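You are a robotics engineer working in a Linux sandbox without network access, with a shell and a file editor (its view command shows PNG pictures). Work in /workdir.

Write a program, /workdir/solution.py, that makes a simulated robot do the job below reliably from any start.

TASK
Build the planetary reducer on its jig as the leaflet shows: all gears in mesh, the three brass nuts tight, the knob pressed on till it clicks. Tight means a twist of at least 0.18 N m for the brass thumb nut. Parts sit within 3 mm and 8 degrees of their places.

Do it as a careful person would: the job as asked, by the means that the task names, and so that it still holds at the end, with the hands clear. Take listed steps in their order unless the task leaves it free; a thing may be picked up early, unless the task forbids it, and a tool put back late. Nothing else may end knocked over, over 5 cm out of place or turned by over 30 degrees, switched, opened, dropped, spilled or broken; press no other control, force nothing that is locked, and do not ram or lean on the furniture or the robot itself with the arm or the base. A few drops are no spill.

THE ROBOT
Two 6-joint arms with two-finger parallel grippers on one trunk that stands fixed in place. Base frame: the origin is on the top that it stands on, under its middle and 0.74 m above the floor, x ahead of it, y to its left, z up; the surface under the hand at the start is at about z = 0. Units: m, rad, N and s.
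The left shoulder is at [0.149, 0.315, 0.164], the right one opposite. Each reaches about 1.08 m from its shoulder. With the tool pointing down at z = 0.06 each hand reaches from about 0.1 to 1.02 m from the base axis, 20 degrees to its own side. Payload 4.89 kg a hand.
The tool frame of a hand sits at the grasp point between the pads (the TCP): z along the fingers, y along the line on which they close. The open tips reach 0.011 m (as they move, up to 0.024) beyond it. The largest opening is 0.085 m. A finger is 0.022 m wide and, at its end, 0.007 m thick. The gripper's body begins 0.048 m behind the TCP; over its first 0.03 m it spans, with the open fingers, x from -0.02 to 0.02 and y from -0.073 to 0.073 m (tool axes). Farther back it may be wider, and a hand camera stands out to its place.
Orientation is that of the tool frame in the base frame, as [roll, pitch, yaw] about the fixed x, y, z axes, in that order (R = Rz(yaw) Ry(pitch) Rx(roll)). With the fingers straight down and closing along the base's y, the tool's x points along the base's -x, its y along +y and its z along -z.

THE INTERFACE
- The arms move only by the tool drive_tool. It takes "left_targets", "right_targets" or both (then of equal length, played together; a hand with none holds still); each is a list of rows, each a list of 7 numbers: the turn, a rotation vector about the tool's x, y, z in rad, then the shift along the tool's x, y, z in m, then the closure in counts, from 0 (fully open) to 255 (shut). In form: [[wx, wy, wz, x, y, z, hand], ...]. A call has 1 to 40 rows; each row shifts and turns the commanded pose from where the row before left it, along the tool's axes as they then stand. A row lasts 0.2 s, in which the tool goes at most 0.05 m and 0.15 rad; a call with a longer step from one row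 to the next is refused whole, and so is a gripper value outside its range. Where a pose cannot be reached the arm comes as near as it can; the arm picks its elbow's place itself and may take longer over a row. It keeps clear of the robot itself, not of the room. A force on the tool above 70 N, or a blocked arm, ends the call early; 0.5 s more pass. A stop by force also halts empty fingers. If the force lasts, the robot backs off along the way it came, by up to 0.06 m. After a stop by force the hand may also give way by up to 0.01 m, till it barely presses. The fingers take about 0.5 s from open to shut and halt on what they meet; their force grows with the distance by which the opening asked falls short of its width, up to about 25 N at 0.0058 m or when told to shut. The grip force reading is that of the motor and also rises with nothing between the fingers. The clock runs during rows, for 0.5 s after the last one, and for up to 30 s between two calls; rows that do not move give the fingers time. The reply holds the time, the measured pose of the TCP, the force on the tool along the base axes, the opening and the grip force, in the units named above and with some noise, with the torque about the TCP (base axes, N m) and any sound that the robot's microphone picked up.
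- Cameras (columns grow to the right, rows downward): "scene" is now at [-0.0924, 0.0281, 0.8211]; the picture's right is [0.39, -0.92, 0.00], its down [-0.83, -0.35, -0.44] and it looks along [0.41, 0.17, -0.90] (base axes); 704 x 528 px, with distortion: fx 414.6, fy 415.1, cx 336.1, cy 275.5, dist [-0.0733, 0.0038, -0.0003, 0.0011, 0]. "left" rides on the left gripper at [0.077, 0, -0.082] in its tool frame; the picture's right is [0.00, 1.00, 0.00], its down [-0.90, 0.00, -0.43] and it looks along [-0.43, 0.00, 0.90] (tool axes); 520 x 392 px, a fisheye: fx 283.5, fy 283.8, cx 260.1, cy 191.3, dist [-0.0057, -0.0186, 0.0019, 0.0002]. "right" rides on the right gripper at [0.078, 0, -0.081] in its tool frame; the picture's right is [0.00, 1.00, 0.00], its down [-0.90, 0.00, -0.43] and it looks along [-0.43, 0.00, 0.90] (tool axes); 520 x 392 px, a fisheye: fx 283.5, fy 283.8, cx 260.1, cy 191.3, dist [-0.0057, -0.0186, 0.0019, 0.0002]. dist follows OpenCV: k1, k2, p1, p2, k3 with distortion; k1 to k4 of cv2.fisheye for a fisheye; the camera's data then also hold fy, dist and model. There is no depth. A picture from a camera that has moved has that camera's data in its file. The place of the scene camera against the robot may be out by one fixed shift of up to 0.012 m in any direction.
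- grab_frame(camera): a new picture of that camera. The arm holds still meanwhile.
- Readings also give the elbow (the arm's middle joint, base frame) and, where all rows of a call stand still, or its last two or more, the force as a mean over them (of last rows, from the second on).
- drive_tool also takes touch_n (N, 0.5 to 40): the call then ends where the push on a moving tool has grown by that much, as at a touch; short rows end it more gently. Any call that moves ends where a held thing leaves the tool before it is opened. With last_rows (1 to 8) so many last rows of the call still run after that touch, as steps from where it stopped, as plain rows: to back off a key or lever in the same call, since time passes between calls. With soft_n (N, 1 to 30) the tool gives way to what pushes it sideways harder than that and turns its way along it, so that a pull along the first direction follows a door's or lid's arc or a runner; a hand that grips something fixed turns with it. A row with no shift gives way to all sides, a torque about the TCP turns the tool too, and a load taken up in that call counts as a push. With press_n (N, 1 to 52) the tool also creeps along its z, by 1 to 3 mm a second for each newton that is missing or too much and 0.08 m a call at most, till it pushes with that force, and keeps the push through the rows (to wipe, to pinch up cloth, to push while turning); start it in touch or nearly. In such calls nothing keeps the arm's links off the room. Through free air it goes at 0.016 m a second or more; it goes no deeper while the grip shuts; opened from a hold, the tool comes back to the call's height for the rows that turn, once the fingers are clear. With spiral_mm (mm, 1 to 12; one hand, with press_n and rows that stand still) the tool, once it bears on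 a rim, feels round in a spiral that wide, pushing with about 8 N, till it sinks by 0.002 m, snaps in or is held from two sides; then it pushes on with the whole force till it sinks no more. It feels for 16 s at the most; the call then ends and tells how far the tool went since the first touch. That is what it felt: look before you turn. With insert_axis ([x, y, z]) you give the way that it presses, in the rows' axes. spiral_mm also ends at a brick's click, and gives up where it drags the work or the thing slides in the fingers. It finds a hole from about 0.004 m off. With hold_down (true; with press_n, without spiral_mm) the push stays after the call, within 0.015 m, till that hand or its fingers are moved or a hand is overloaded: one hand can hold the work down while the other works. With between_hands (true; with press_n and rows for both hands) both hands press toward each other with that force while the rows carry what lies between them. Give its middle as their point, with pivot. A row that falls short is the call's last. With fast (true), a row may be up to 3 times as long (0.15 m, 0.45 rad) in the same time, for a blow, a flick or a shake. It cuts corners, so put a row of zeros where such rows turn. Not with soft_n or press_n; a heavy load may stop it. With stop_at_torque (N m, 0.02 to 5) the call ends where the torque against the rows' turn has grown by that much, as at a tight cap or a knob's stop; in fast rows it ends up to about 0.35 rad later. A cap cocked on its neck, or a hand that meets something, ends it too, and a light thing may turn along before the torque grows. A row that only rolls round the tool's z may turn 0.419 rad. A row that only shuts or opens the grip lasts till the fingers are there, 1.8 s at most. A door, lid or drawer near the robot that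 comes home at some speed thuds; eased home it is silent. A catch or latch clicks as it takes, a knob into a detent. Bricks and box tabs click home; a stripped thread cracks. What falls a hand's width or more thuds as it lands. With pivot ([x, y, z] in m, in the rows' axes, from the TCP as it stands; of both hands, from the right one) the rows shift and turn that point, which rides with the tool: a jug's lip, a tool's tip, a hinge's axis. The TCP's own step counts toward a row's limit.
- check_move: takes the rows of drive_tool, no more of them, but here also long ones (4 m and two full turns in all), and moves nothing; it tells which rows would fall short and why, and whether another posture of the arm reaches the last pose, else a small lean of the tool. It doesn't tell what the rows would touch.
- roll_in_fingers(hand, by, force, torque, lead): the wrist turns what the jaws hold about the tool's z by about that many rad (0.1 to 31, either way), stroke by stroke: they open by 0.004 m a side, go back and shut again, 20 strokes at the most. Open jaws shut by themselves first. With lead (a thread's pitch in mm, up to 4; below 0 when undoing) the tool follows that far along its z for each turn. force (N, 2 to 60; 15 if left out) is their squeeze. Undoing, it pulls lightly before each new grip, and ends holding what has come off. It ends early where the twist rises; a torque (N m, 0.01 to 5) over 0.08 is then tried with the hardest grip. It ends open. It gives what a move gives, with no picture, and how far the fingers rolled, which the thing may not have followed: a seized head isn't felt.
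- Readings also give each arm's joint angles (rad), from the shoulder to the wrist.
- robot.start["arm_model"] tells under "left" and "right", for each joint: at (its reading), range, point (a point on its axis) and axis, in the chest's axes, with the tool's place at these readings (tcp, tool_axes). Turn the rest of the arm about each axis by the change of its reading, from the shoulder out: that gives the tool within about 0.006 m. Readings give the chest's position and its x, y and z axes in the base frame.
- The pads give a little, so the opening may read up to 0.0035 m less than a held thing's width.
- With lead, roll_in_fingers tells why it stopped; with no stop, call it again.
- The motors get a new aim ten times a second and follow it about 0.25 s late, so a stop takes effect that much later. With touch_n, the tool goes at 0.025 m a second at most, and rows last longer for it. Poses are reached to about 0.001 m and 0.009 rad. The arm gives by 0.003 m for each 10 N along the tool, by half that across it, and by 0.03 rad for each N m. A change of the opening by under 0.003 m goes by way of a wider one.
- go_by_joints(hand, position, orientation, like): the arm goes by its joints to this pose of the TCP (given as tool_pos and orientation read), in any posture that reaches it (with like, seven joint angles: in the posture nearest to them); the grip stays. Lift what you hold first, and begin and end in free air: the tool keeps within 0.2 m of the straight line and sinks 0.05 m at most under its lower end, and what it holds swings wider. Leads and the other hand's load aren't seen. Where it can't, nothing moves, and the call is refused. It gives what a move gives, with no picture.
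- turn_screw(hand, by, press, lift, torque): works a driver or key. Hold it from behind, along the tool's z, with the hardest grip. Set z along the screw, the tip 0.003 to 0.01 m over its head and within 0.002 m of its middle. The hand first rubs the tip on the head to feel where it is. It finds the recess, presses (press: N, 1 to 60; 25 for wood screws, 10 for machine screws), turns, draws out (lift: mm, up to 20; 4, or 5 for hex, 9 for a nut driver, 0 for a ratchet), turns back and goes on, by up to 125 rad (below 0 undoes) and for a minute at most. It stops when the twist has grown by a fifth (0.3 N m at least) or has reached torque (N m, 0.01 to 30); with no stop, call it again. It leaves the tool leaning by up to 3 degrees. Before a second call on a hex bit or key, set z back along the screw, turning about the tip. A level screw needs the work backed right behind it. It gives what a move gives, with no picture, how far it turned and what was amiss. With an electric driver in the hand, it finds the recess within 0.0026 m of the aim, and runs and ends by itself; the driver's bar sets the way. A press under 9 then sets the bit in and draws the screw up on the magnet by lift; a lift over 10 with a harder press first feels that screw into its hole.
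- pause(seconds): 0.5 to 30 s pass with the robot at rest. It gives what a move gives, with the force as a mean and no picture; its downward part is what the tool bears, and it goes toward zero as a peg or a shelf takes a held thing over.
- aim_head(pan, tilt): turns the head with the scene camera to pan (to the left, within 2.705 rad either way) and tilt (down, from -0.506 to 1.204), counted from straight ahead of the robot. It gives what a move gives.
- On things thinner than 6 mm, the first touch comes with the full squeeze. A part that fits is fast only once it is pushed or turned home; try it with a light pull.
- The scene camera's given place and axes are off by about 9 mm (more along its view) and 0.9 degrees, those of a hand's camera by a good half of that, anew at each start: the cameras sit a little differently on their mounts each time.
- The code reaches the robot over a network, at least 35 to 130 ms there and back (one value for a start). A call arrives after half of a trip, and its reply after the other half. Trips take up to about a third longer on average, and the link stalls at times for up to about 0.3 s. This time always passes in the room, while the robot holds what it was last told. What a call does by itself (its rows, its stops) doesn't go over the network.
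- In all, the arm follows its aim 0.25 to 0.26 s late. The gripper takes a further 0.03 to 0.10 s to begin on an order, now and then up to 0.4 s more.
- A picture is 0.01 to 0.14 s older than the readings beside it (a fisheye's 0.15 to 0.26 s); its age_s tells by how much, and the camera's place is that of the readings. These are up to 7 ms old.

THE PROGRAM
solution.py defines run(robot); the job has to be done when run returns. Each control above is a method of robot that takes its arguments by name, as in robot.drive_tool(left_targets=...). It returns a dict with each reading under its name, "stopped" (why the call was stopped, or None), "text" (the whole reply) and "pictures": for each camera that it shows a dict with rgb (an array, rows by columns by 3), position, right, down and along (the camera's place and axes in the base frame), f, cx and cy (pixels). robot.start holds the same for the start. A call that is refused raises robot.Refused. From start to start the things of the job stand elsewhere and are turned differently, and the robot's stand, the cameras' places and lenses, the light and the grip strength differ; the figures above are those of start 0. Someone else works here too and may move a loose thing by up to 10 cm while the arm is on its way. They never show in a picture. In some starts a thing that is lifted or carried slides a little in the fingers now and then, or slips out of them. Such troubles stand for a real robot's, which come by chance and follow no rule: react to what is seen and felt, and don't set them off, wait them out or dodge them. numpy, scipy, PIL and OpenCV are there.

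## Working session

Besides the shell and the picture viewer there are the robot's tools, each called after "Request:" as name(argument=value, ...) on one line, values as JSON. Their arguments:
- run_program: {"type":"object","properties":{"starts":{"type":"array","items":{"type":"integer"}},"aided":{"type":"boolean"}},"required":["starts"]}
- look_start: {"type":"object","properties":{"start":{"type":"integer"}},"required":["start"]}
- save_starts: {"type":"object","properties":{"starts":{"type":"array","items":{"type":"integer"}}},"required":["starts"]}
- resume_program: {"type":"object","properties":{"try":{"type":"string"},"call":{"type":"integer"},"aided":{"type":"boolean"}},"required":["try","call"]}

Start 0 reads:
time: 0.0
left_tool_pos: [0.4366, 0.5624, 0.3721]
left_orientation: [-3.141, 0.0, -3.141]
left_wrist_force: [0.8, 0.2, -0.4]
left_wrist_torque: [-0.02, -0.01, 0.0]
left_grip_width: 0.0855
left_grip_force: 0.0
left_joint angles: [-0.702, -0.264, 0.0, 1.731, 1.47, 1.571, -0.702]
left_elbow: [-0.0201, 0.3434, 0.5756]
right_tool_pos: [0.3846, 0.0557, 0.3147]
right_orientation: [3.141, 0.0, 3.142]
right_wrist_force: [-1.0, 1.2, -0.4]
right_wrist_torque: [-0.01, 0.0, -0.01]
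right_grip_width: 0.0855
right_grip_force: 0.0
right_joint angles: [0.737, 0.162, 0.0, 1.477, 1.641, 1.571, 0.737]
right_elbow: [0.1051, -0.367, 0.5821]
chest position: [0.0, 0.0001, 0.164]
chest axes: [[1.0, 0.0, 0.0], [0.0, 1.0, 0.0], [0.0, 0.0, 1.0]]
head pan, tilt: [0.394, 1.114]
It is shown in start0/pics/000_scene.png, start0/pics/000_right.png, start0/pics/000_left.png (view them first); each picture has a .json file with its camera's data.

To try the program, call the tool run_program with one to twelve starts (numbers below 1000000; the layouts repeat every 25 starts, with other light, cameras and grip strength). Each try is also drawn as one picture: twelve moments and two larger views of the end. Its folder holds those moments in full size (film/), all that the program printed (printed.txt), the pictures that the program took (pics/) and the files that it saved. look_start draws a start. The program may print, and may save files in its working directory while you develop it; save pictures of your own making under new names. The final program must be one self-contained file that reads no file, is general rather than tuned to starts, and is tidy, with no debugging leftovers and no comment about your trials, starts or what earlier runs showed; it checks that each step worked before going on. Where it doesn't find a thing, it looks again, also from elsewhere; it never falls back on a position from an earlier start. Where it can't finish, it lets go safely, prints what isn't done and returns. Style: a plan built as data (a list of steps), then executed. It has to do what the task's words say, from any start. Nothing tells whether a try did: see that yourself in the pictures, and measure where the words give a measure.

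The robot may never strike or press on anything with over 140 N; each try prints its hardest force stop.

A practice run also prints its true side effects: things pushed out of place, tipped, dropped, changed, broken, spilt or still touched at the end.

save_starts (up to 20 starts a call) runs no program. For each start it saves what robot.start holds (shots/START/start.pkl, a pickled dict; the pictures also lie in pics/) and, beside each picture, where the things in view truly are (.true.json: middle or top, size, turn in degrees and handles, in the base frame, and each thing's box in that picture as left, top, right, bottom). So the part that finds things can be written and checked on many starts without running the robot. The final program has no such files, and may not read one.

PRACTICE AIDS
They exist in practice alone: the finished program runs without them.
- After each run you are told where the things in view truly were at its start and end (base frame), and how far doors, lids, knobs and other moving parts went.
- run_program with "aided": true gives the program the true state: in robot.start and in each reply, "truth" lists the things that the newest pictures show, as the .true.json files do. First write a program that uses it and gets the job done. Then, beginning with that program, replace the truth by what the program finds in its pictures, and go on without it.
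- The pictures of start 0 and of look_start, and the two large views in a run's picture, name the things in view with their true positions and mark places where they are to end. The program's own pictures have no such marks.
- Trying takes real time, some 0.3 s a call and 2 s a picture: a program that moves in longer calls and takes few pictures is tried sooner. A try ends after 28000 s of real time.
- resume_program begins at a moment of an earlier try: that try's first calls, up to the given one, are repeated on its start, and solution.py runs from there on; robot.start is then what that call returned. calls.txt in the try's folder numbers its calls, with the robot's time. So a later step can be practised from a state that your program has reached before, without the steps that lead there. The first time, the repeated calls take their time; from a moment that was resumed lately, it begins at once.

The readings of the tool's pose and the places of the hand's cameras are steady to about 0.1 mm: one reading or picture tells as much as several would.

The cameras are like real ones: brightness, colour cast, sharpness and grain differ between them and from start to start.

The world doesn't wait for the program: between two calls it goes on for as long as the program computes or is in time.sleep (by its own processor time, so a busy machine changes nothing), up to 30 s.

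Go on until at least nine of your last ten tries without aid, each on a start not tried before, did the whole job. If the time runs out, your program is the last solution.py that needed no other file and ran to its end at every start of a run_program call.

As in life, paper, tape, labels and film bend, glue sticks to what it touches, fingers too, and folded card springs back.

```bash
cd /workdir; ls -laR . | head -50; nproc; free -g; python3 -c "import numpy, scipy, cv2, PIL; print(numpy.__version__, scipy.__version__, cv2.__version__, PIL.__version__)"; python3 --version; pip list 2>/dev/null
```

```text
.:
total 16
drwxr-xr-x  4 agent agent 4096 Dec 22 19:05 .
drwxr-xr-x 22 root  root  4096 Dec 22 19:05 ..
drwxr-xr-x  2 agent agent 4096 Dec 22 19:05 pics
drwxr-xr-x  3 agent agent 4096 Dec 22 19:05 start0

./pics:
total 8
drwxr-xr-x 2 agent agent 4096 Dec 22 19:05 .
drwxr-xr-x 4 agent agent 4096 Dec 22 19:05 ..

./start0:
total 12
drwxr-xr-x 3 agent agent 4096 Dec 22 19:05 .
drwxr-xr-x 4 agent agent 4096 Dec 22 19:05 ..
drwxr-xr-x 2 agent agent 4096 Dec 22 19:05 pics

./start0/pics:
total 1024
drwxr-xr-x 2 agent agent   4096 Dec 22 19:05 .
drwxr-xr-x 3 agent agent   4096 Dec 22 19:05 ..
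-rw-r--r-- 1 agent agent    273 Jan  1  1970 000_left.json
-rw-r--r-- 1 agent agent 266240 Jan  1  1970 000_left.png
-rw-r--r-- 1 agent agent    272 Jan  1  1970 000_right.json
-rw-r--r-- 1 agent agent 274472 Jan  1  1970 000_right.png
-rw-r--r-- 1 agent agent    277 Jan  1  1970 000_scene.json
-rw-r--r-- 1 agent agent 480514 Jan  1  1970 000_scene.png
2
               total        used        free      shared  buff/cache   available
Mem:               3           0           3           0           0           3
Swap:              0           0           0
2.3.5 1.16.1 4.12.0 12.3.0
Python 3.13.15
```

View /workdir/start0/pics/000_scene.png

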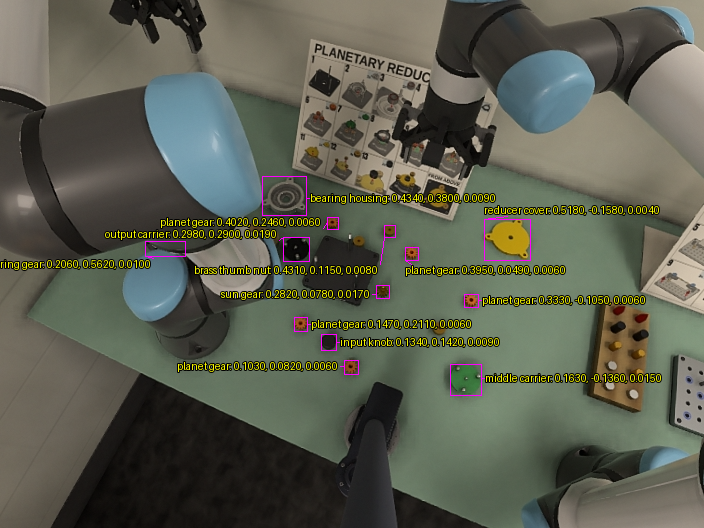

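View /workdir/start0/pics/000_right.png

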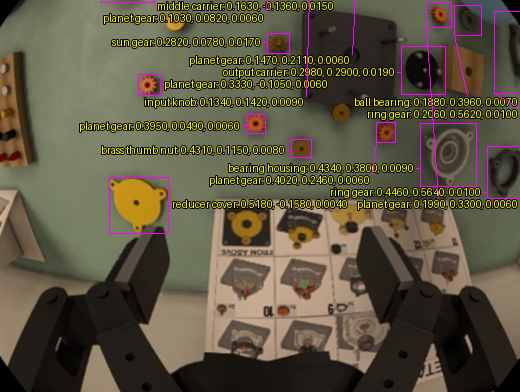

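View /workdir/start0/pics/000_left.png

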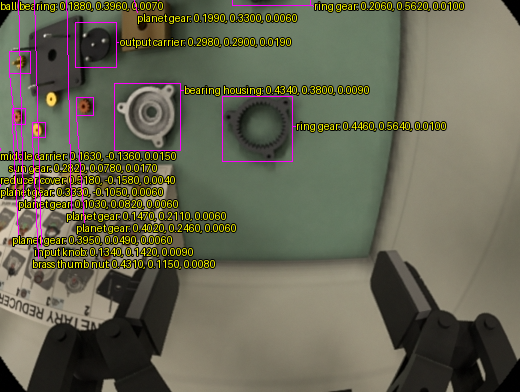

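Request:
save_starts(starts=[0,1,2,3,4,5,6,7,8,9,10,11,12])

```text
shots/0: start.pkl, pics/000_scene.true.json, pics/000_right.true.json, pics/000_left.true.json
shots/1: start.pkl, pics/000_scene.true.json, pics/000_right.true.json, pics/000_left.true.json
shots/2: start.pkl, pics/000_scene.true.json, pics/000_right.true.json, pics/000_left.true.json
shots/3: start.pkl, pics/000_scene.true.json, pics/000_right.true.json, pics/000_left.true.json
shots/4: start.pkl, pics/000_scene.true.json, pics/000_right.true.json, pics/000_left.true.json
shots/5: start.pkl, pics/000_scene.true.json, pics/000_right.true.json, pics/000_left.true.json
shots/6: start.pkl, pics/000_scene.true.json, pics/000_right.true.json, pics/000_left.true.json
shots/7: start.pkl, pics/000_scene.true.json, pics/000_right.true.json, pics/000_left.true.json
shots/8: start.pkl, pics/000_scene.true.json, pics/000_right.true.json, pics/000_left.true.json
shots/9: start.pkl, pics/000_scene.true.json, pics/000_right.true.json, pics/000_left.true.json
shots/10: start.pkl, pics/000_scene.true.json, pics/000_right.true.json, pics/000_left.true.json
shots/11: start.pkl, pics/000_scene.true.json, pics/000_right.true.json, pics/000_left.true.json
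shots/12: start.pkl, pics/000_scene.true.json, pics/000_right.true.json, pics/000_left.true.json
```

```bash
cd /workdir; cat start0/pics/*.json; ls -R shots | head -40
```

```text
{"position": [0.3606, 0.5624, 0.4539], "right": [0.001, 1.0, -0.0004], "down": [0.9036, -0.0006, 0.4284], "along": [0.4284, -0.0008, -0.9036], "f": 283.5, "cx": 260.1, "cy": 191.3, "fy": 283.8, "dist": [-0.0057, -0.0186, 0.0019, 0.0002], "model": "fisheye", "age_s": 0.199}{"position": [0.306, 0.0551, 0.3946], "right": [0.0011, 1.0, 0.0001], "down": [0.9035, -0.0011, 0.4287], "along": [0.4287, -0.0004, -0.9035], "f": 283.5, "cx": 260.1, "cy": 191.3, "fy": 283.8, "dist": [-0.0057, -0.0186, 0.0019, 0.0002], "model": "fisheye", "age_s": 0.245}{"position": [-0.0924, 0.0281, 0.8211], "right": [0.385, -0.9229, 0.0], "down": [-0.8278, -0.3453, -0.4422], "along": [0.4082, 0.1702, -0.8969], "f": 414.6, "cx": 336.1, "cy": 275.5, "fy": 415.1, "dist": [-0.0733, 0.0038, -0.0003, 0.0011, 0], "model": "radial", "age_s": 0.039}shots:
0
1
10
11
12
2
3
4
5
6
7
8
9

shots/0:
pics
start.pkl

shots/0/pics:
000_left.json
000_left.png
000_left.true.json
000_right.json
000_right.png
000_right.true.json
000_scene.json
000_scene.png
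000_scene.true.json

shots/1:
pics
start.pkl

shots/1/pics:
000_left.json
000_left.png
000_left.true.json
000_right.json
000_right.png
```

```bash
cd /workdir; cat shots/0/pics/*.true.json; python3 -c "
import pickle
d=pickle.load(open('shots/0/start.pkl','rb'))
for k,v in d.items():
    if k=='pictures':
        for c,p in v.items():
            print(c,{a:(b if a!='rgb' else b.shape) for a,b in p.items()})
    else: print(k,':',v)
"
```

```text
{"time_s": 0.0, "things": [{"name": "bearing housing", "centre": [0.434, 0.38, 0.009], "size": [0.106, 0.104, 0.017], "yaw": -76.0, "tilt": 0, "foot_top_z": [0.0, 0.017], "box": [114, 83, 180, 150]}, {"name": "ball bearing", "centre": [0.188, 0.396, 0.007], "size": [0.032, 0.032, 0.013], "yaw": 28.0, "tilt": 0, "foot_top_z": [0.0, 0.013], "box": [144, -39, 172, -15]}, {"name": "output carrier", "centre": [0.298, 0.29, 0.019], "size": [0.059, 0.059, 0.038], "yaw": -25.0, "tilt": 0, "foot_top_z": [0.0, 0.038], "box": [75, 22, 116, 67]}, {"name": "middle carrier", "centre": [0.163, -0.136, 0.015], "size": [0.059, 0.059, 0.03], "yaw": -59.0, "tilt": 0, "foot_top_z": [0.0, 0.03], "box": [-27, 36, -21, 49]}, {"name": "sun gear", "centre": [0.282, 0.078, 0.017], "size": [0.027, 0.027, 0.033], "yaw": -20.0, "tilt": 0, "foot_top_z": [0.0, 0.033], "box": [9, 51, 30, 73]}, {"name": "reducer cover", "centre": [0.518, -0.158, 0.004], "size": [0.106, 0.104, 0.008], "yaw": 139.0, "tilt": 0, "foot_top_z": [0.0, 0.008], "box": [-26, 157, -2, 197]}, {"name": "ring gear", "centre": [0.446, 0.564, 0.01], "size": [0.106, 0.104, 0.019], "yaw": 44.0, "tilt": 0, "foot_top_z": [0.0, 0.019], "box": [222, 96, 292, 161]}, {"name": "planet gear", "centre": [0.333, -0.105, 0.006], "size": [0.027, 0.027, 0.012], "yaw": 145.0, "tilt": 0, "foot_top_z": [0.0,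 0.012], "box": [-25, 93, -13, 109]}, {"name": "planet gear", "centre": [0.103, 0.082, 0.006], "size": [0.027, 0.027, 0.012], "yaw": -35.0, "tilt": 0, "foot_top_z": [0.0, 0.012], "box": [18, -18, 29, -6]}, {"name": "planet gear", "centre": [0.147, 0.211, 0.006], "size": [0.027, 0.027, 0.012], "yaw": 115.0, "tilt": 0, "foot_top_z": [0.0, 0.012], "box": [66, -23, 77, -12]}, {"name": "ring gear", "centre": [0.206, 0.562, 0.01], "size": [0.106, 0.104, 0.019], "yaw": -107.0, "tilt": 0, "foot_top_z": [0.0, 0.019], "box": [232, -57, 310, 5]}, {"name": "planet gear", "centre": [0.199, 0.33, 0.006], "size": [0.027, 0.027, 0.012], "yaw": 167.0, "tilt": 0, "foot_top_z": [0.0, 0.012], "box": [110, -24, 133, -3]}, {"name": "planet gear", "centre": [0.402, 0.246, 0.006], "size": [0.027, 0.027, 0.012], "yaw": 135.0, "tilt": 0, "foot_top_z": [0.0, 0.012], "box": [76, 97, 93, 115]}, {"name": "planet gear", "centre": [0.395, 0.049, 0.006], "size": [0.027, 0.027, 0.012], "yaw": -8.0, "tilt": 0, "foot_top_z": [0.0, 0.012], "box": [12, 108, 25, 124]}, {"name": "input knob", "centre": [0.134, 0.142, 0.009], "size": [0.03, 0.03, 0.017], "yaw": 52.0, "tilt": 0, "foot_top_z": [0.0, 0.017], "box": [34, -14, 48, -3]}, {"name": "brass thumb nut", "centre": [0.431, 0.115, 0.008], "size": [0.026, 0.026, 0.015], "yaw": 163.0, "tilt": 0, "foot_top_z": [0.0, 0.015], "box": [32, 122, 45, 137]}]}{"time_s": 0.0, "things": [{"name": "bearing housing", "centre": [0.434, 0.38, 0.009], "size": [0.106, 0.104, 0.017], "yaw": -76.0, "tilt": 0, "foot_top_z": [0.0, 0.017], "box": [420, 123, 476, 186]}, {"name": "ball bearing", "centre": [0.188, 0.396, 0.007], "size": [0.032, 0.032, 0.013], "yaw": 28.0, "tilt": 0, "foot_top_z": [0.0, 0.013], "box": [454, 5, 481, 35]}, {"name": "output carrier", "centre": [0.298, 0.29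, 0.019], "size": [0.059, 0.059, 0.038], "yaw": -25.0, "tilt": 0, "foot_top_z": [0.0, 0.038], "box": [401, 46, 445, 94]}, {"name": "middle carrier", "centre": [0.163, -0.136, 0.015], "size": [0.059, 0.059, 0.03], "yaw": -59.0, "tilt": 0, "foot_top_z": [0.0, 0.03], "box": [101, -47, 153, 2]}, {"name": "sun gear", "centre": [0.282, 0.078, 0.017], "size": [0.027, 0.027, 0.033], "yaw": -20.0, "tilt": 0, "foot_top_z": [0.0, 0.033], "box": [267, 33, 289, 53]}, {"name": "reducer cover", "centre": [0.518, -0.158, 0.004], "size": [0.106, 0.104, 0.008], "yaw": 139.0, "tilt": 0, "foot_top_z": [0.0, 0.008], "box": [109, 177, 168, 233]}, {"name": "ring gear", "centre": [0.446, 0.564, 0.01], "size": [0.106, 0.104, 0.019], "yaw": 44.0, "tilt": 0, "foot_top_z": [0.0, 0.019], "box": [487, 146, 525, 198]}, {"name": "planet gear", "centre": [0.333, -0.105, 0.006], "size": [0.027, 0.027, 0.012], "yaw": 145.0, "tilt": 0, "foot_top_z": [0.0, 0.012], "box": [138, 74, 160, 95]}, {"name": "planet gear", "centre": [0.103, 0.082, 0.006], "size": [0.027, 0.027, 0.012], "yaw": -35.0, "tilt": 0, "foot_top_z": [0.0, 0.012], "box": [270, -78, 291, -60]}, {"name": "planet gear", "centre": [0.147, 0.211, 0.006], "size": [0.027, 0.027, 0.012], "yaw": 115.0, "tilt": 0, "foot_top_z": [0.0, 0.012], "box": [356, -45, 384, -21]}, {"name": "ring gear", "centre": [0.206, 0.562, 0.01], "size": [0.106, 0.104, 0.019], "yaw": -107.0, "tilt": 0, "foot_top_z": [0.0, 0.019], "box": [494, 11, 551, 93]}, {"name": "planet gear", "centre": [0.199, 0.33, 0.006], "size": [0.027, 0.027, 0.012], "yaw": 167.0, "tilt": 0, "foot_top_z": [0.0, 0.012], "box": [426, 2, 451, 27]}, {"name": "planet gear", "centre": [0.402, 0.246, 0.006], "size": [0.027, 0.027, 0.012], "yaw": 135.0, "tilt": 0, "foot_top_z": [0.0, 0.012], "box": [376, 122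, 395, 142]}, {"name": "planet gear", "centre": [0.395, 0.049, 0.006], "size": [0.027, 0.027, 0.012], "yaw": -8.0, "tilt": 0, "foot_top_z": [0.0, 0.012], "box": [246, 114, 265, 133]}, {"name": "input knob", "centre": [0.134, 0.142, 0.009], "size": [0.03, 0.03, 0.017], "yaw": 52.0, "tilt": 0, "foot_top_z": [0.0, 0.017], "box": [310, -61, 338, -37]}, {"name": "brass thumb nut", "centre": [0.431, 0.115, 0.008], "size": [0.026, 0.026, 0.015], "yaw": 163.0, "tilt": 0, "foot_top_z": [0.0, 0.015], "box": [291, 139, 311, 157]}]}{"time_s": 0.0, "things": [{"name": "bearing housing", "centre": [0.434, 0.38, 0.009], "size": [0.106, 0.104, 0.017], "yaw": -76.0, "tilt": 0, "foot_top_z": [0.0, 0.017], "box": [262, 176, 306, 215]}, {"name": "ball bearing", "centre": [0.188, 0.396, 0.007], "size": [0.032, 0.032, 0.013], "yaw": 28.0, "tilt": 0, "foot_top_z": [0.0, 0.013]}, {"name": "output carrier", "centre": [0.298, 0.29, 0.019], "size": [0.059, 0.059, 0.038], "yaw": -25.0, "tilt": 0, "foot_top_z": [0.0, 0.038], "box": [283, 237, 309, 261]}, {"name": "middle carrier", "centre": [0.163, -0.136, 0.015], "size": [0.059, 0.059, 0.03], "yaw": -59.0, "tilt": 0, "foot_top_z": [0.0, 0.03], "box": [450, 364, 481, 395]}, {"name": "sun gear", "centre": [0.282, 0.078, 0.017], "size": [0.027, 0.027, 0.033], "yaw": -20.0, "tilt": 0, "foot_top_z": [0.0, 0.033], "box": [376, 285, 389, 298]}, {"name": "reducer cover", "centre": [0.518, -0.158, 0.004], "size": [0.106, 0.104, 0.008], "yaw": 139.0, "tilt": 0, "foot_top_z": [0.0, 0.008], "box": [484, 219, 530, 260]}, {"name": "ring gear", "centre": [0.446, 0.564, 0.01], "size": [0.106, 0.104, 0.019], "yaw": 44.0, "tilt": 0, "foot_top_z": [0.0, 0.019]}, {"name": "planet gear", "centre": [0.333, -0.105, 0.006], "size": [0.027, 0.027, 0.012], "yaw": 145.0, "tilt":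 0, "foot_top_z": [0.0, 0.012], "box": [464, 294, 478, 307]}, {"name": "planet gear", "centre": [0.103, 0.082, 0.006], "size": [0.027, 0.027, 0.012], "yaw": -35.0, "tilt": 0, "foot_top_z": [0.0, 0.012], "box": [344, 360, 358, 374]}, {"name": "planet gear", "centre": [0.147, 0.211, 0.006], "size": [0.027, 0.027, 0.012], "yaw": 115.0, "tilt": 0, "foot_top_z": [0.0, 0.012], "box": [294, 317, 307, 331]}, {"name": "ring gear", "centre": [0.206, 0.562, 0.01], "size": [0.106, 0.104, 0.019], "yaw": -107.0, "tilt": 0, "foot_top_z": [0.0, 0.019], "box": [145, 241, 185, 256]}, {"name": "planet gear", "centre": [0.199, 0.33, 0.006], "size": [0.027, 0.027, 0.012], "yaw": 167.0, "tilt": 0, "foot_top_z": [0.0, 0.012]}, {"name": "planet gear", "centre": [0.402, 0.246, 0.006], "size": [0.027, 0.027, 0.012], "yaw": 135.0, "tilt": 0, "foot_top_z": [0.0, 0.012], "box": [327, 217, 338, 229]}, {"name": "planet gear", "centre": [0.395, 0.049, 0.006], "size": [0.027, 0.027, 0.012], "yaw": -8.0, "tilt": 0, "foot_top_z": [0.0, 0.012], "box": [405, 247, 418, 260]}, {"name": "input knob", "centre": [0.134, 0.142, 0.009], "size": [0.03, 0.03, 0.017], "yaw": 52.0, "tilt": 0, "foot_top_z": [0.0, 0.017], "box": [321, 334, 336, 350]}, {"name": "brass thumb nut", "centre": [0.431, 0.115, 0.008], "size": [0.026, 0.026, 0.015], "yaw": 163.0, "tilt": 0, "foot_top_z": [0.0, 0.015], "box": [384, 225, 395, 237]}]}stopped : None
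text : time: 0.0
left_tool_pos: [0.4366, 0.5624, 0.3721]
left_orientation: [-3.141, 0.0, -3.141]
left_wrist_force: [0.8, 0.2, -0.4]
left_wrist_torque: [-0.02, -0.01, 0.0]
left_grip_width: 0.0855
left_grip_force: 0.0
left_joint angles: [-0.702, -0.264, 0.0, 1.731, 1.47, 1.571, -0.702]
left_elbow: [-0.0201, 0.3434, 0.5756]
right_tool_pos: [0.3846, 0.0557, 0.3147]
right_orientation: [3.141, 0.0, 3.142]
right_wrist_force: [-1.0, 1.2, -0.4]
right_wrist_torque: [-0.01, 0.0, -0.01]
right_grip_width: 0.0855
right_grip_force: 0.0
right_joint angles: [0.737, 0.162, 0.0, 1.477, 1.641, 1.571, 0.737]
right_elbow: [0.1051, -0.367, 0.5821]
chest position: [0.0, 0.0001, 0.164]
chest axes: [[1.0, 0.0, 0.0], [0.0, 1.0, 0.0], [0.0, 0.0, 1.0]]
head pan, tilt: [0.394, 1.114]
time : 0.0
left_tool_pos : [0.4366, 0.5624, 0.3721]
left_orientation : [-3.141, 0.0, -3.141]
left_wrist_force : [0.8, 0.2, -0.4]
left_wrist_torque : [-0.02, -0.01, 0.0]
left_grip_width : 0.0855
left_grip_force : 0.0
left_joint angles : [-0.702, -0.264, 0.0, 1.731, 1.47, 1.571, -0.702]
left_elbow : [-0.0201, 0.3434, 0.5756]
right_tool_pos : [0.3846, 0.0557, 0.3147]
right_orientation : [3.141, 0.0, 3.142]
right_wrist_force : [-1.0, 1.2, -0.4]
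right_wrist_torque : [-0.01, 0.0, -0.01]
right_grip_width : 0.0855
right_grip_force : 0.0
right_joint angles : [0.737, 0.162, 0.0, 1.477, 1.641, 1.571, 0.737]
right_elbow : [0.1051, -0.367, 0.5821]
chest position : [0.0, 0.0001, 0.164]
chest axes : [[1.0, 0.0, 0.0], [0.0, 1.0, 0.0], [0.0, 0.0, 1.0]]
head pan, tilt : [0.394, 1.114]
scene {'position': array([-0.0924,  0.0281,  0.8211]), 'right': array([ 0.385 , -0.9229,  0.    ]), 'down': array([-0.8278, -0.3453, -0.4422]), 'along': array([ 0.4082,  0.1702, -0.8969]), 'f': 414.6, 'cx': 336.1, 'cy': 275.5, 'fy': 415.1, 'dist': array([-0.0733,  0.0038, -0.0003,  0.0011,  0.    ]), 'model': 'radial', 'age_s': 0.039, 'rgb': (528, 704, 3)}
right {'position': array([0.306 , 0.0551, 0.3946]), 'right': array([1.1e-03, 1.0e+00, 1.0e-04]), 'down': array([ 0.9035, -0.0011,  0.4287]), 'along': array([ 4.287e-01, -4.000e-04, -9.035e-01]), 'f': 283.5, 'cx': 260.1, 'cy': 191.3, 'fy': 283.8, 'dist': array([-0.0057, -0.0186,  0.0019,  0.0002]), 'model': 'fisheye', 'age_s': 0.245, 'rgb': (392, 520, 3)}
left {'position': array([0.3606, 0.5624, 0.4539]), 'right': array([ 1.e-03,  1.e+00, -4.e-04]), 'down': array([ 9.036e-01, -6.000e-04,  4.284e-01]), 'along': array([ 4.284e-01, -8.000e-04, -9.036e-01]), 'f': 283.5, 'cx': 260.1, 'cy': 191.3, 'fy': 283.8, 'dist': array([-0.0057, -0.0186,  0.0019,  0.0002]), 'model': 'fisheye', 'age_s': 0.199, 'rgb': (392, 520, 3)}
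arm_model : {'left': {'at': [-0.70092, -0.26302, 0.0, 1.73224, 1.46957, 1.5708, -0.70092], 'range': [[-2.96706, 2.96706], [-1.65806, 1.95477], [0.0, 0.0], [0.03491, 2.86234], [-1.15192, 4.76475], [-2.96706, 2.96706], [-3.05433, 3.05433]], 'point': [[0.06, 0.42, 0.0], [0.149, 0.3145, 0.0], [0.149, 0.3145, 0.0], [-0.0199, 0.3434, 0.4104], [0.2781, 0.5949, 0.4501], [0.36, 0.4978, 0.4501], [0.4365, 0.5623, 0.3502]], 'axis': [[0.0, 0.0, -1.0], [-0.6449, 0.7643, 0.0], [0.0, 0.0, 0.0], [-0.6449, 0.7643, 0.0], [0.6449, -0.7643, 0.0], [0.7643, 0.6449, 0.0002], [-0.0002, -0.0001, 1.0]], 'slides': [False, False, False, False, False, False, False], 'tcp': [0.4365, 0.5624, 0.2081], 'tool_axes': [[-1.0, 0.0, -0.0002], [0.0, 1.0, 0.0001], [0.0002, 0.0001, -1.0]]}, 'right': {'at': [0.73705, 0.16249, 0.0, 1.47637, 1.63974, 1.57062, 0.73723], 'range': [[-2.96706, 2.96706], [-1.65806, 1.95477], [0.0, 0.0], [0.03491, 2.86234], [-1.15192, 4.76475], [-2.96706, 2.96706], [-3.05433, 3.05433]], 'point': [[0.06, -0.42, 0.0], [-0.0328, -0.3178, 0.0], [-0.0328, -0.3178, 0.0], [0.1062, -0.3686, 0.4194], [0.3958, -0.1057, 0.3927], [0.3104, -0.0117, 0.3927], [0.3845, 0.0556, 0.2928]], 'axis': [[0.0, 0.0, 1.0], [-0.6721, 0.7404, 0.0], [0.0, 0.0, 0.0], [-0.6721, 0.7404, 0.0], [0.6721, -0.7404, 0.0], [-0.7404, -0.6721, -0.0008], [0.0005, 0.0006, -1.0]], 'slides': [False, False, False, False, False, False, False], 'tcp': [0.3846, 0.0557, 0.1508], 'tool_axes': [[-1.0, 0.0001, -0.0005], [0.0001, 1.0, 0.0006], [0.0005, 0.0006, -1.0]]}}
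```

View /workdir/shots/0/pics/000_scene.png

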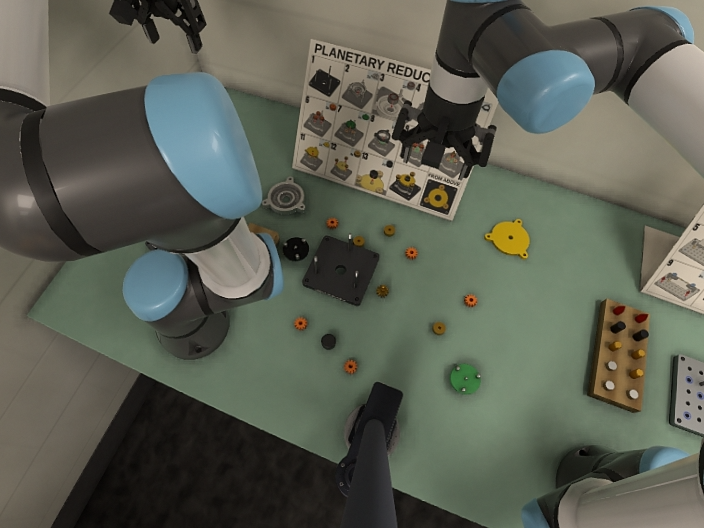

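```bash
cd /workdir; mkdir -p v; python3 -c "
from PIL import Image
ims=[Image.open(f'shots/{i}/pics/000_scene.png') for i in range(1,13)]
for k in range(3):
    W=Image.new('RGB',(1408,1056))
    for j in range(4):
        W.paste(ims[k*4+j],((j%2)*704,(j//2)*528))
    W.save(f'v/m{k}.png')
"
python3 - <<'E'
import json,pickle
for i in range(13):
    d=pickle.load(open(f'/workdir/shots/{i}/start.pkl','rb'))
    print(i,d['left_tool_pos'],d['right_tool_pos'],d['chest position'],d['head pan, tilt'], d['pictures']['scene']['position'],d['pictures']['left']['f'],d['pictures']['left']['rgb'].shape)
    T={}
    for c in ['scene','left','right']:
        for t in json.load(open(f'/workdir/shots/{i}/pics/000_{c}.true.json'))['things']:
            T[(t['name'],tuple(t['centre']))]=t
    print('   ',' | '.join(f"{k[0]} {k[1][0]:.2f},{k[1][1]:.2f}" for k in sorted(T)))
E
```

```text
0 [0.4366, 0.5624, 0.3721] [0.3846, 0.0557, 0.3147] [0.0, 0.0001, 0.164] [0.394, 1.114] [-0.0924  0.0281  0.8211] 283.5 (392, 520, 3)
    ball bearing 0.19,0.40 | bearing housing 0.43,0.38 | brass thumb nut 0.43,0.12 | input knob 0.13,0.14 | middle carrier 0.16,-0.14 | output carrier 0.30,0.29 | planet gear 0.10,0.08 | planet gear 0.15,0.21 | planet gear 0.20,0.33 | planet gear 0.33,-0.10 | planet gear 0.40,0.05 | planet gear 0.40,0.25 | reducer cover 0.52,-0.16 | ring gear 0.21,0.56 | ring gear 0.45,0.56 | sun gear 0.28,0.08Traceback (most recent call last):
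  File "<stdin>", line 4, in <module>
KeyError: 'head pan, tilt'
```

View /workdir/v/m0.png

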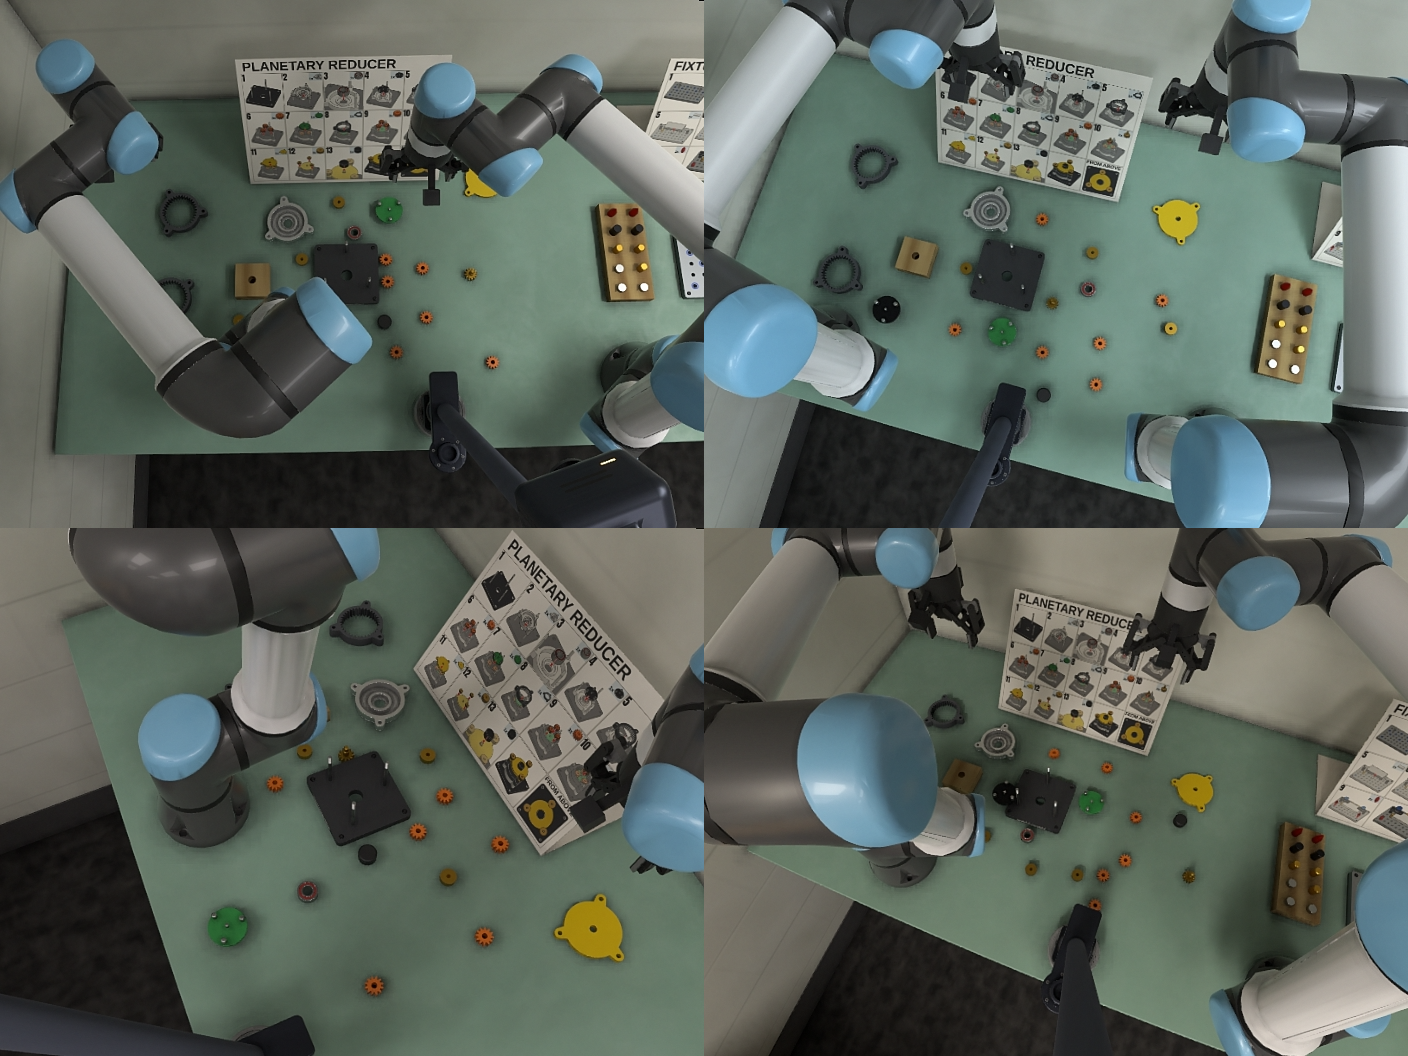

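```bash
cd /workdir; python3 - <<'E'
import json,pickle
for i in range(13):
    d=pickle.load(open(f'/workdir/shots/{i}/start.pkl','rb'))
    print(i,d['left_tool_pos'],d['right_tool_pos'],d['chest position'],d.get('head pan, tilt'), d['pictures']['scene']['position'],d['pictures']['scene']['f'],d['pictures']['scene']['rgb'].shape,d['pictures']['left']['f'],d['pictures']['left']['rgb'].shape, d['pictures']['left']['model'])
    T={}
    for c in ['scene','left','right']:
        for t in json.load(open(f'/workdir/shots/{i}/pics/000_{c}.true.json'))['things']:
            T[(t['name'],tuple(t['centre']))]=t
    print('   ',' | '.join(f"{k[0].split()[0]} {k[1][0]:.2f},{k[1][1]:.2f}" for k in sorted(T)))
E
```

```text
0 [0.4366, 0.5624, 0.3721] [0.3846, 0.0557, 0.3147] [0.0, 0.0001, 0.164] [0.394, 1.114] [-0.0924  0.0281  0.8211] 414.6 (528, 704, 3) 283.5 (392, 520, 3) fisheye
    ball 0.19,0.40 | bearing 0.43,0.38 | brass 0.43,0.12 | input 0.13,0.14 | middle 0.16,-0.14 | output 0.30,0.29 | planet 0.10,0.08 | planet 0.15,0.21 | planet 0.20,0.33 | planet 0.33,-0.10 | planet 0.40,0.05 | planet 0.40,0.25 | reducer 0.52,-0.16 | ring 0.21,0.56 | ring 0.45,0.56 | sun 0.28,0.08
1 [0.4303, 0.5617, 0.34] [0.3851, 0.0526, 0.3299] [0.0002, -0.0, 0.1641] None [-0.0677  0.1927  1.3997] 674.1 (528, 704, 3) 283.5 (392, 520, 3) fisheye
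    ball 0.39,0.16 | bearing 0.42,0.31 | brass 0.33,0.28 | input 0.19,0.10 | middle 0.44,0.08 | output 0.21,0.24 | planet 0.10,-0.12 | planet 0.13,0.08 | planet 0.20,0.01 | planet 0.28,0.09 | planet 0.31,0.02 | planet 0.33,0.10 | reducer 0.51,-0.14 | ring 0.25,0.56 | ring 0.44,0.54 | sun 0.29,-0.09
2 [0.5353, 0.1678, 0.342] [0.526, -0.1946, 0.3791] [0.0001, 0.0, 0.164] None [ 0.0618 -0.0664  1.1282] 537.3 (528, 704, 3) 283.5 (392, 520, 3) fisheye
    ball 0.31,-0.10 | bearing 0.43,0.15 | brass 0.39,-0.09 | input 0.07,-0.06 | middle 0.17,0.06 | output 0.16,0.31 | planet 0.12,-0.16 | planet 0.15,0.16 | planet 0.15,-0.04 | planet 0.20,-0.15 | planet 0.33,-0.26 | planet 0.44,0.04 | reducer 0.51,-0.26 | ring 0.20,0.44 | ring 0.47,0.46 | sun 0.26,-0.03
3 [0.1628, 0.8028, 0.3059] [0.474, 0.0277, 0.2959] [-0.0001, -0.0001, 0.164] None [ 0.0536 -0.1576  0.9631] 670.6 (528, 704, 3) 283.5 (392, 520, 3) fisheye
    ball 0.16,0.21 | bearing 0.42,0.49 | brass 0.44,0.35 | input 0.27,0.23 | middle 0.03,0.20 | output 0.30,0.70 | planet 0.18,0.41 | planet 0.19,0.04 | planet 0.36,0.23 | planet 0.37,0.04 | planet 0.43,0.27 | planet 0.47,0.16 | reducer 0.52,-0.02 | ring 0.16,0.57 | ring 0.46,0.66 | sun 0.31,0.41
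4 [0.4452, 0.4309, 0.2911] [0.4745, 0.0168, 0.3173] [0.0, 0.0, 0.1639] [0.363, 1.101] [-0.0906  0.0264  0.822 ] 384.5 (528, 704, 3) 283.5 (392, 520, 3) fisheye
    ball 0.20,0.18 | bearing 0.42,0.34 | brass 0.13,0.14 | input 0.36,-0.14 | middle 0.33,0.07 | output 0.28,0.26 | planet 0.10,-0.01 | planet 0.17,-0.01 | planet 0.22,-0.05 | planet 0.33,-0.04 | planet 0.43,0.20 | planet 0.44,0.06 | reducer 0.46,-0.15 | ring 0.26,0.58 | ring 0.46,0.52 | sun 0.24,-0.19
5 [0.3158, 0.7883, 0.3668] [0.3854, 0.0481, 0.2976] [0.0001, 0.0002, 0.164] None [-0.7327 -0.6469  1.1576] 674.1 (528, 704, 3) 283.5 (392, 520, 3) fisheye
    ball 0.17,0.48 | bearing 0.41,0.45 | brass 0.09,0.30 | input 0.33,0.28 | middle 0.16,0.20 | output 0.19,0.54 | planet 0.21,0.40 | planet 0.22,0.28 | planet 0.25,0.11 | planet 0.33,0.17 | planet 0.37,-0.01 | planet 0.44,0.07 | reducer 0.19,0.01 | ring 0.07,0.69 | ring 0.39,0.75 | sun 0.41,0.27
6 [0.4023, 0.4799, 0.2851] [0.4742, 0.0236, 0.3139] [0.0001, -0.0, 0.1639] None [0.0406 0.112  1.1092] 560.4 (528, 704, 3) 283.5 (392, 520, 3) fisheye
    ball 0.31,0.18 | bearing 0.39,0.45 | brass 0.20,0.29 | input 0.34,0.10 | middle 0.40,0.21 | output 0.34,0.67 | planet 0.13,0.28 | planet 0.18,0.23 | planet 0.19,0.38 | planet 0.23,0.19 | planet 0.27,-0.09 | planet 0.28,0.05 | reducer 0.45,-0.01 | ring 0.07,0.58 | ring 0.47,0.60 | sun 0.28,-0.02
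7 [0.5149, 0.2227, 0.3655] [0.5247, -0.1988, 0.3674] [0.0001, 0.0, 0.164] None [0.0733 0.0857 1.1197] 648.6 (528, 704, 3) 283.5 (392, 520, 3) fisheye
    ball 0.19,0.14 | bearing 0.42,0.25 | brass 0.30,0.18 | input 0.18,-0.06 | middle 0.36,-0.30 | output 0.11,0.04 | planet 0.25,-0.27 | planet 0.26,-0.17 | planet 0.31,-0.17 | planet 0.39,0.01 | planet 0.43,-0.29 | planet 0.46,0.01 | reducer 0.42,-0.18 | ring 0.28,0.42 | ring 0.53,0.44 | sun 0.43,0.09
8 [0.1542, 0.7956, 0.3059] [0.3886, 0.0003, 0.3489] [-0.0002, 0.0, 0.1642] None [-0.1311 -0.1967  0.9483] 645.7 (528, 704, 3) 283.5 (392, 520, 3) fisheye
    ball 0.41,0.53 | bearing 0.41,0.38 | brass 0.13,0.51 | input 0.30,-0.01 | middle 0.44,0.12 | output 0.13,0.29 | planet 0.12,0.19 | planet 0.21,-0.10 | planet 0.22,0.06 | planet 0.23,0.11 | planet 0.24,0.17 | planet 0.42,-0.13 | reducer 0.45,-0.03 | ring 0.16,0.73 | ring 0.47,0.66 | sun 0.13,0.05
9 [0.4201, 0.457, 0.3243] [0.5593, -0.0463, 0.3564] [-0.0001, -0.0, 0.164] None [-0.0982 -0.2582  0.9573] 580.4 (528, 704, 3) 283.5 (392, 520, 3) fisheye
    ball 0.25,0.01 | bearing 0.43,0.38 | brass 0.41,0.16 | input 0.22,0.27 | middle 0.33,0.04 | output 0.24,0.36 | planet 0.08,0.02 | planet 0.19,-0.01 | planet 0.20,0.19 | planet 0.25,-0.21 | planet 0.34,-0.09 | planet 0.41,0.03 | reducer 0.55,-0.14 | ring 0.23,0.51 | ring 0.49,0.57 | sun 0.26,0.07
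10 [0.4199, 0.4904, 0.2896] [0.388, 0.0182, 0.3563] [0.0, 0.0002, 0.164] None [-0.0543 -0.1841  0.9573] 527.7 (528, 704, 3) 283.5 (392, 520, 3) fisheye
    ball 0.31,0.15 | bearing 0.42,0.47 | brass 0.44,0.28 | input 0.39,0.35 | middle 0.31,0.01 | output 0.17,0.51 | planet 0.17,0.24 | planet 0.20,0.29 | planet 0.25,0.18 | planet 0.40,0.20 | planet 0.41,0.15 | planet 0.44,0.01 | reducer 0.23,-0.12 | ring 0.17,0.68 | ring 0.47,0.61 | sun 0.18,0.16
11 [0.307, 0.7531, 0.372] [0.4713, 0.0557, 0.2899] [-0.0002, -0.0001, 0.164] None [ 0.0564 -0.2219  0.8858] 609.4 (528, 704, 3) 283.5 (392, 520, 3) fisheye
    ball 0.41,0.29 | bearing 0.40,0.45 | brass 0.13,0.30 | input 0.41,0.36 | middle 0.15,0.16 | output 0.22,0.36 | planet 0.12,-0.00 | planet 0.25,0.15 | planet 0.32,0.14 | planet 0.38,-0.12 | planet 0.44,0.20 | planet 0.46,0.33 | reducer 0.38,-0.02 | ring 0.13,0.57 | ring 0.54,0.59 | sun 0.56,0.00
12 [0.5675, 0.4477, 0.3323] [0.4745, -0.0188, 0.2988] [0.0002, 0.0001, 0.164] None [ 0.076  -0.5695  0.6434] 663.9 (528, 704, 3) 283.5 (392, 520, 3) fisheye
    ball 0.17,0.37 | bearing 0.40,0.40 | brass 0.21,0.44 | input 0.39,0.23 | middle 0.42,0.14 | output 0.48,0.51 | planet 0.20,0.03 | planet 0.24,-0.17 | planet 0.24,-0.03 | planet 0.26,0.03 | planet 0.32,-0.02 | planet 0.34,0.07 | reducer 0.40,-0.14 | ring 0.16,0.22 | ring 0.34,0.56 | sun 0.18,-0.16
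```

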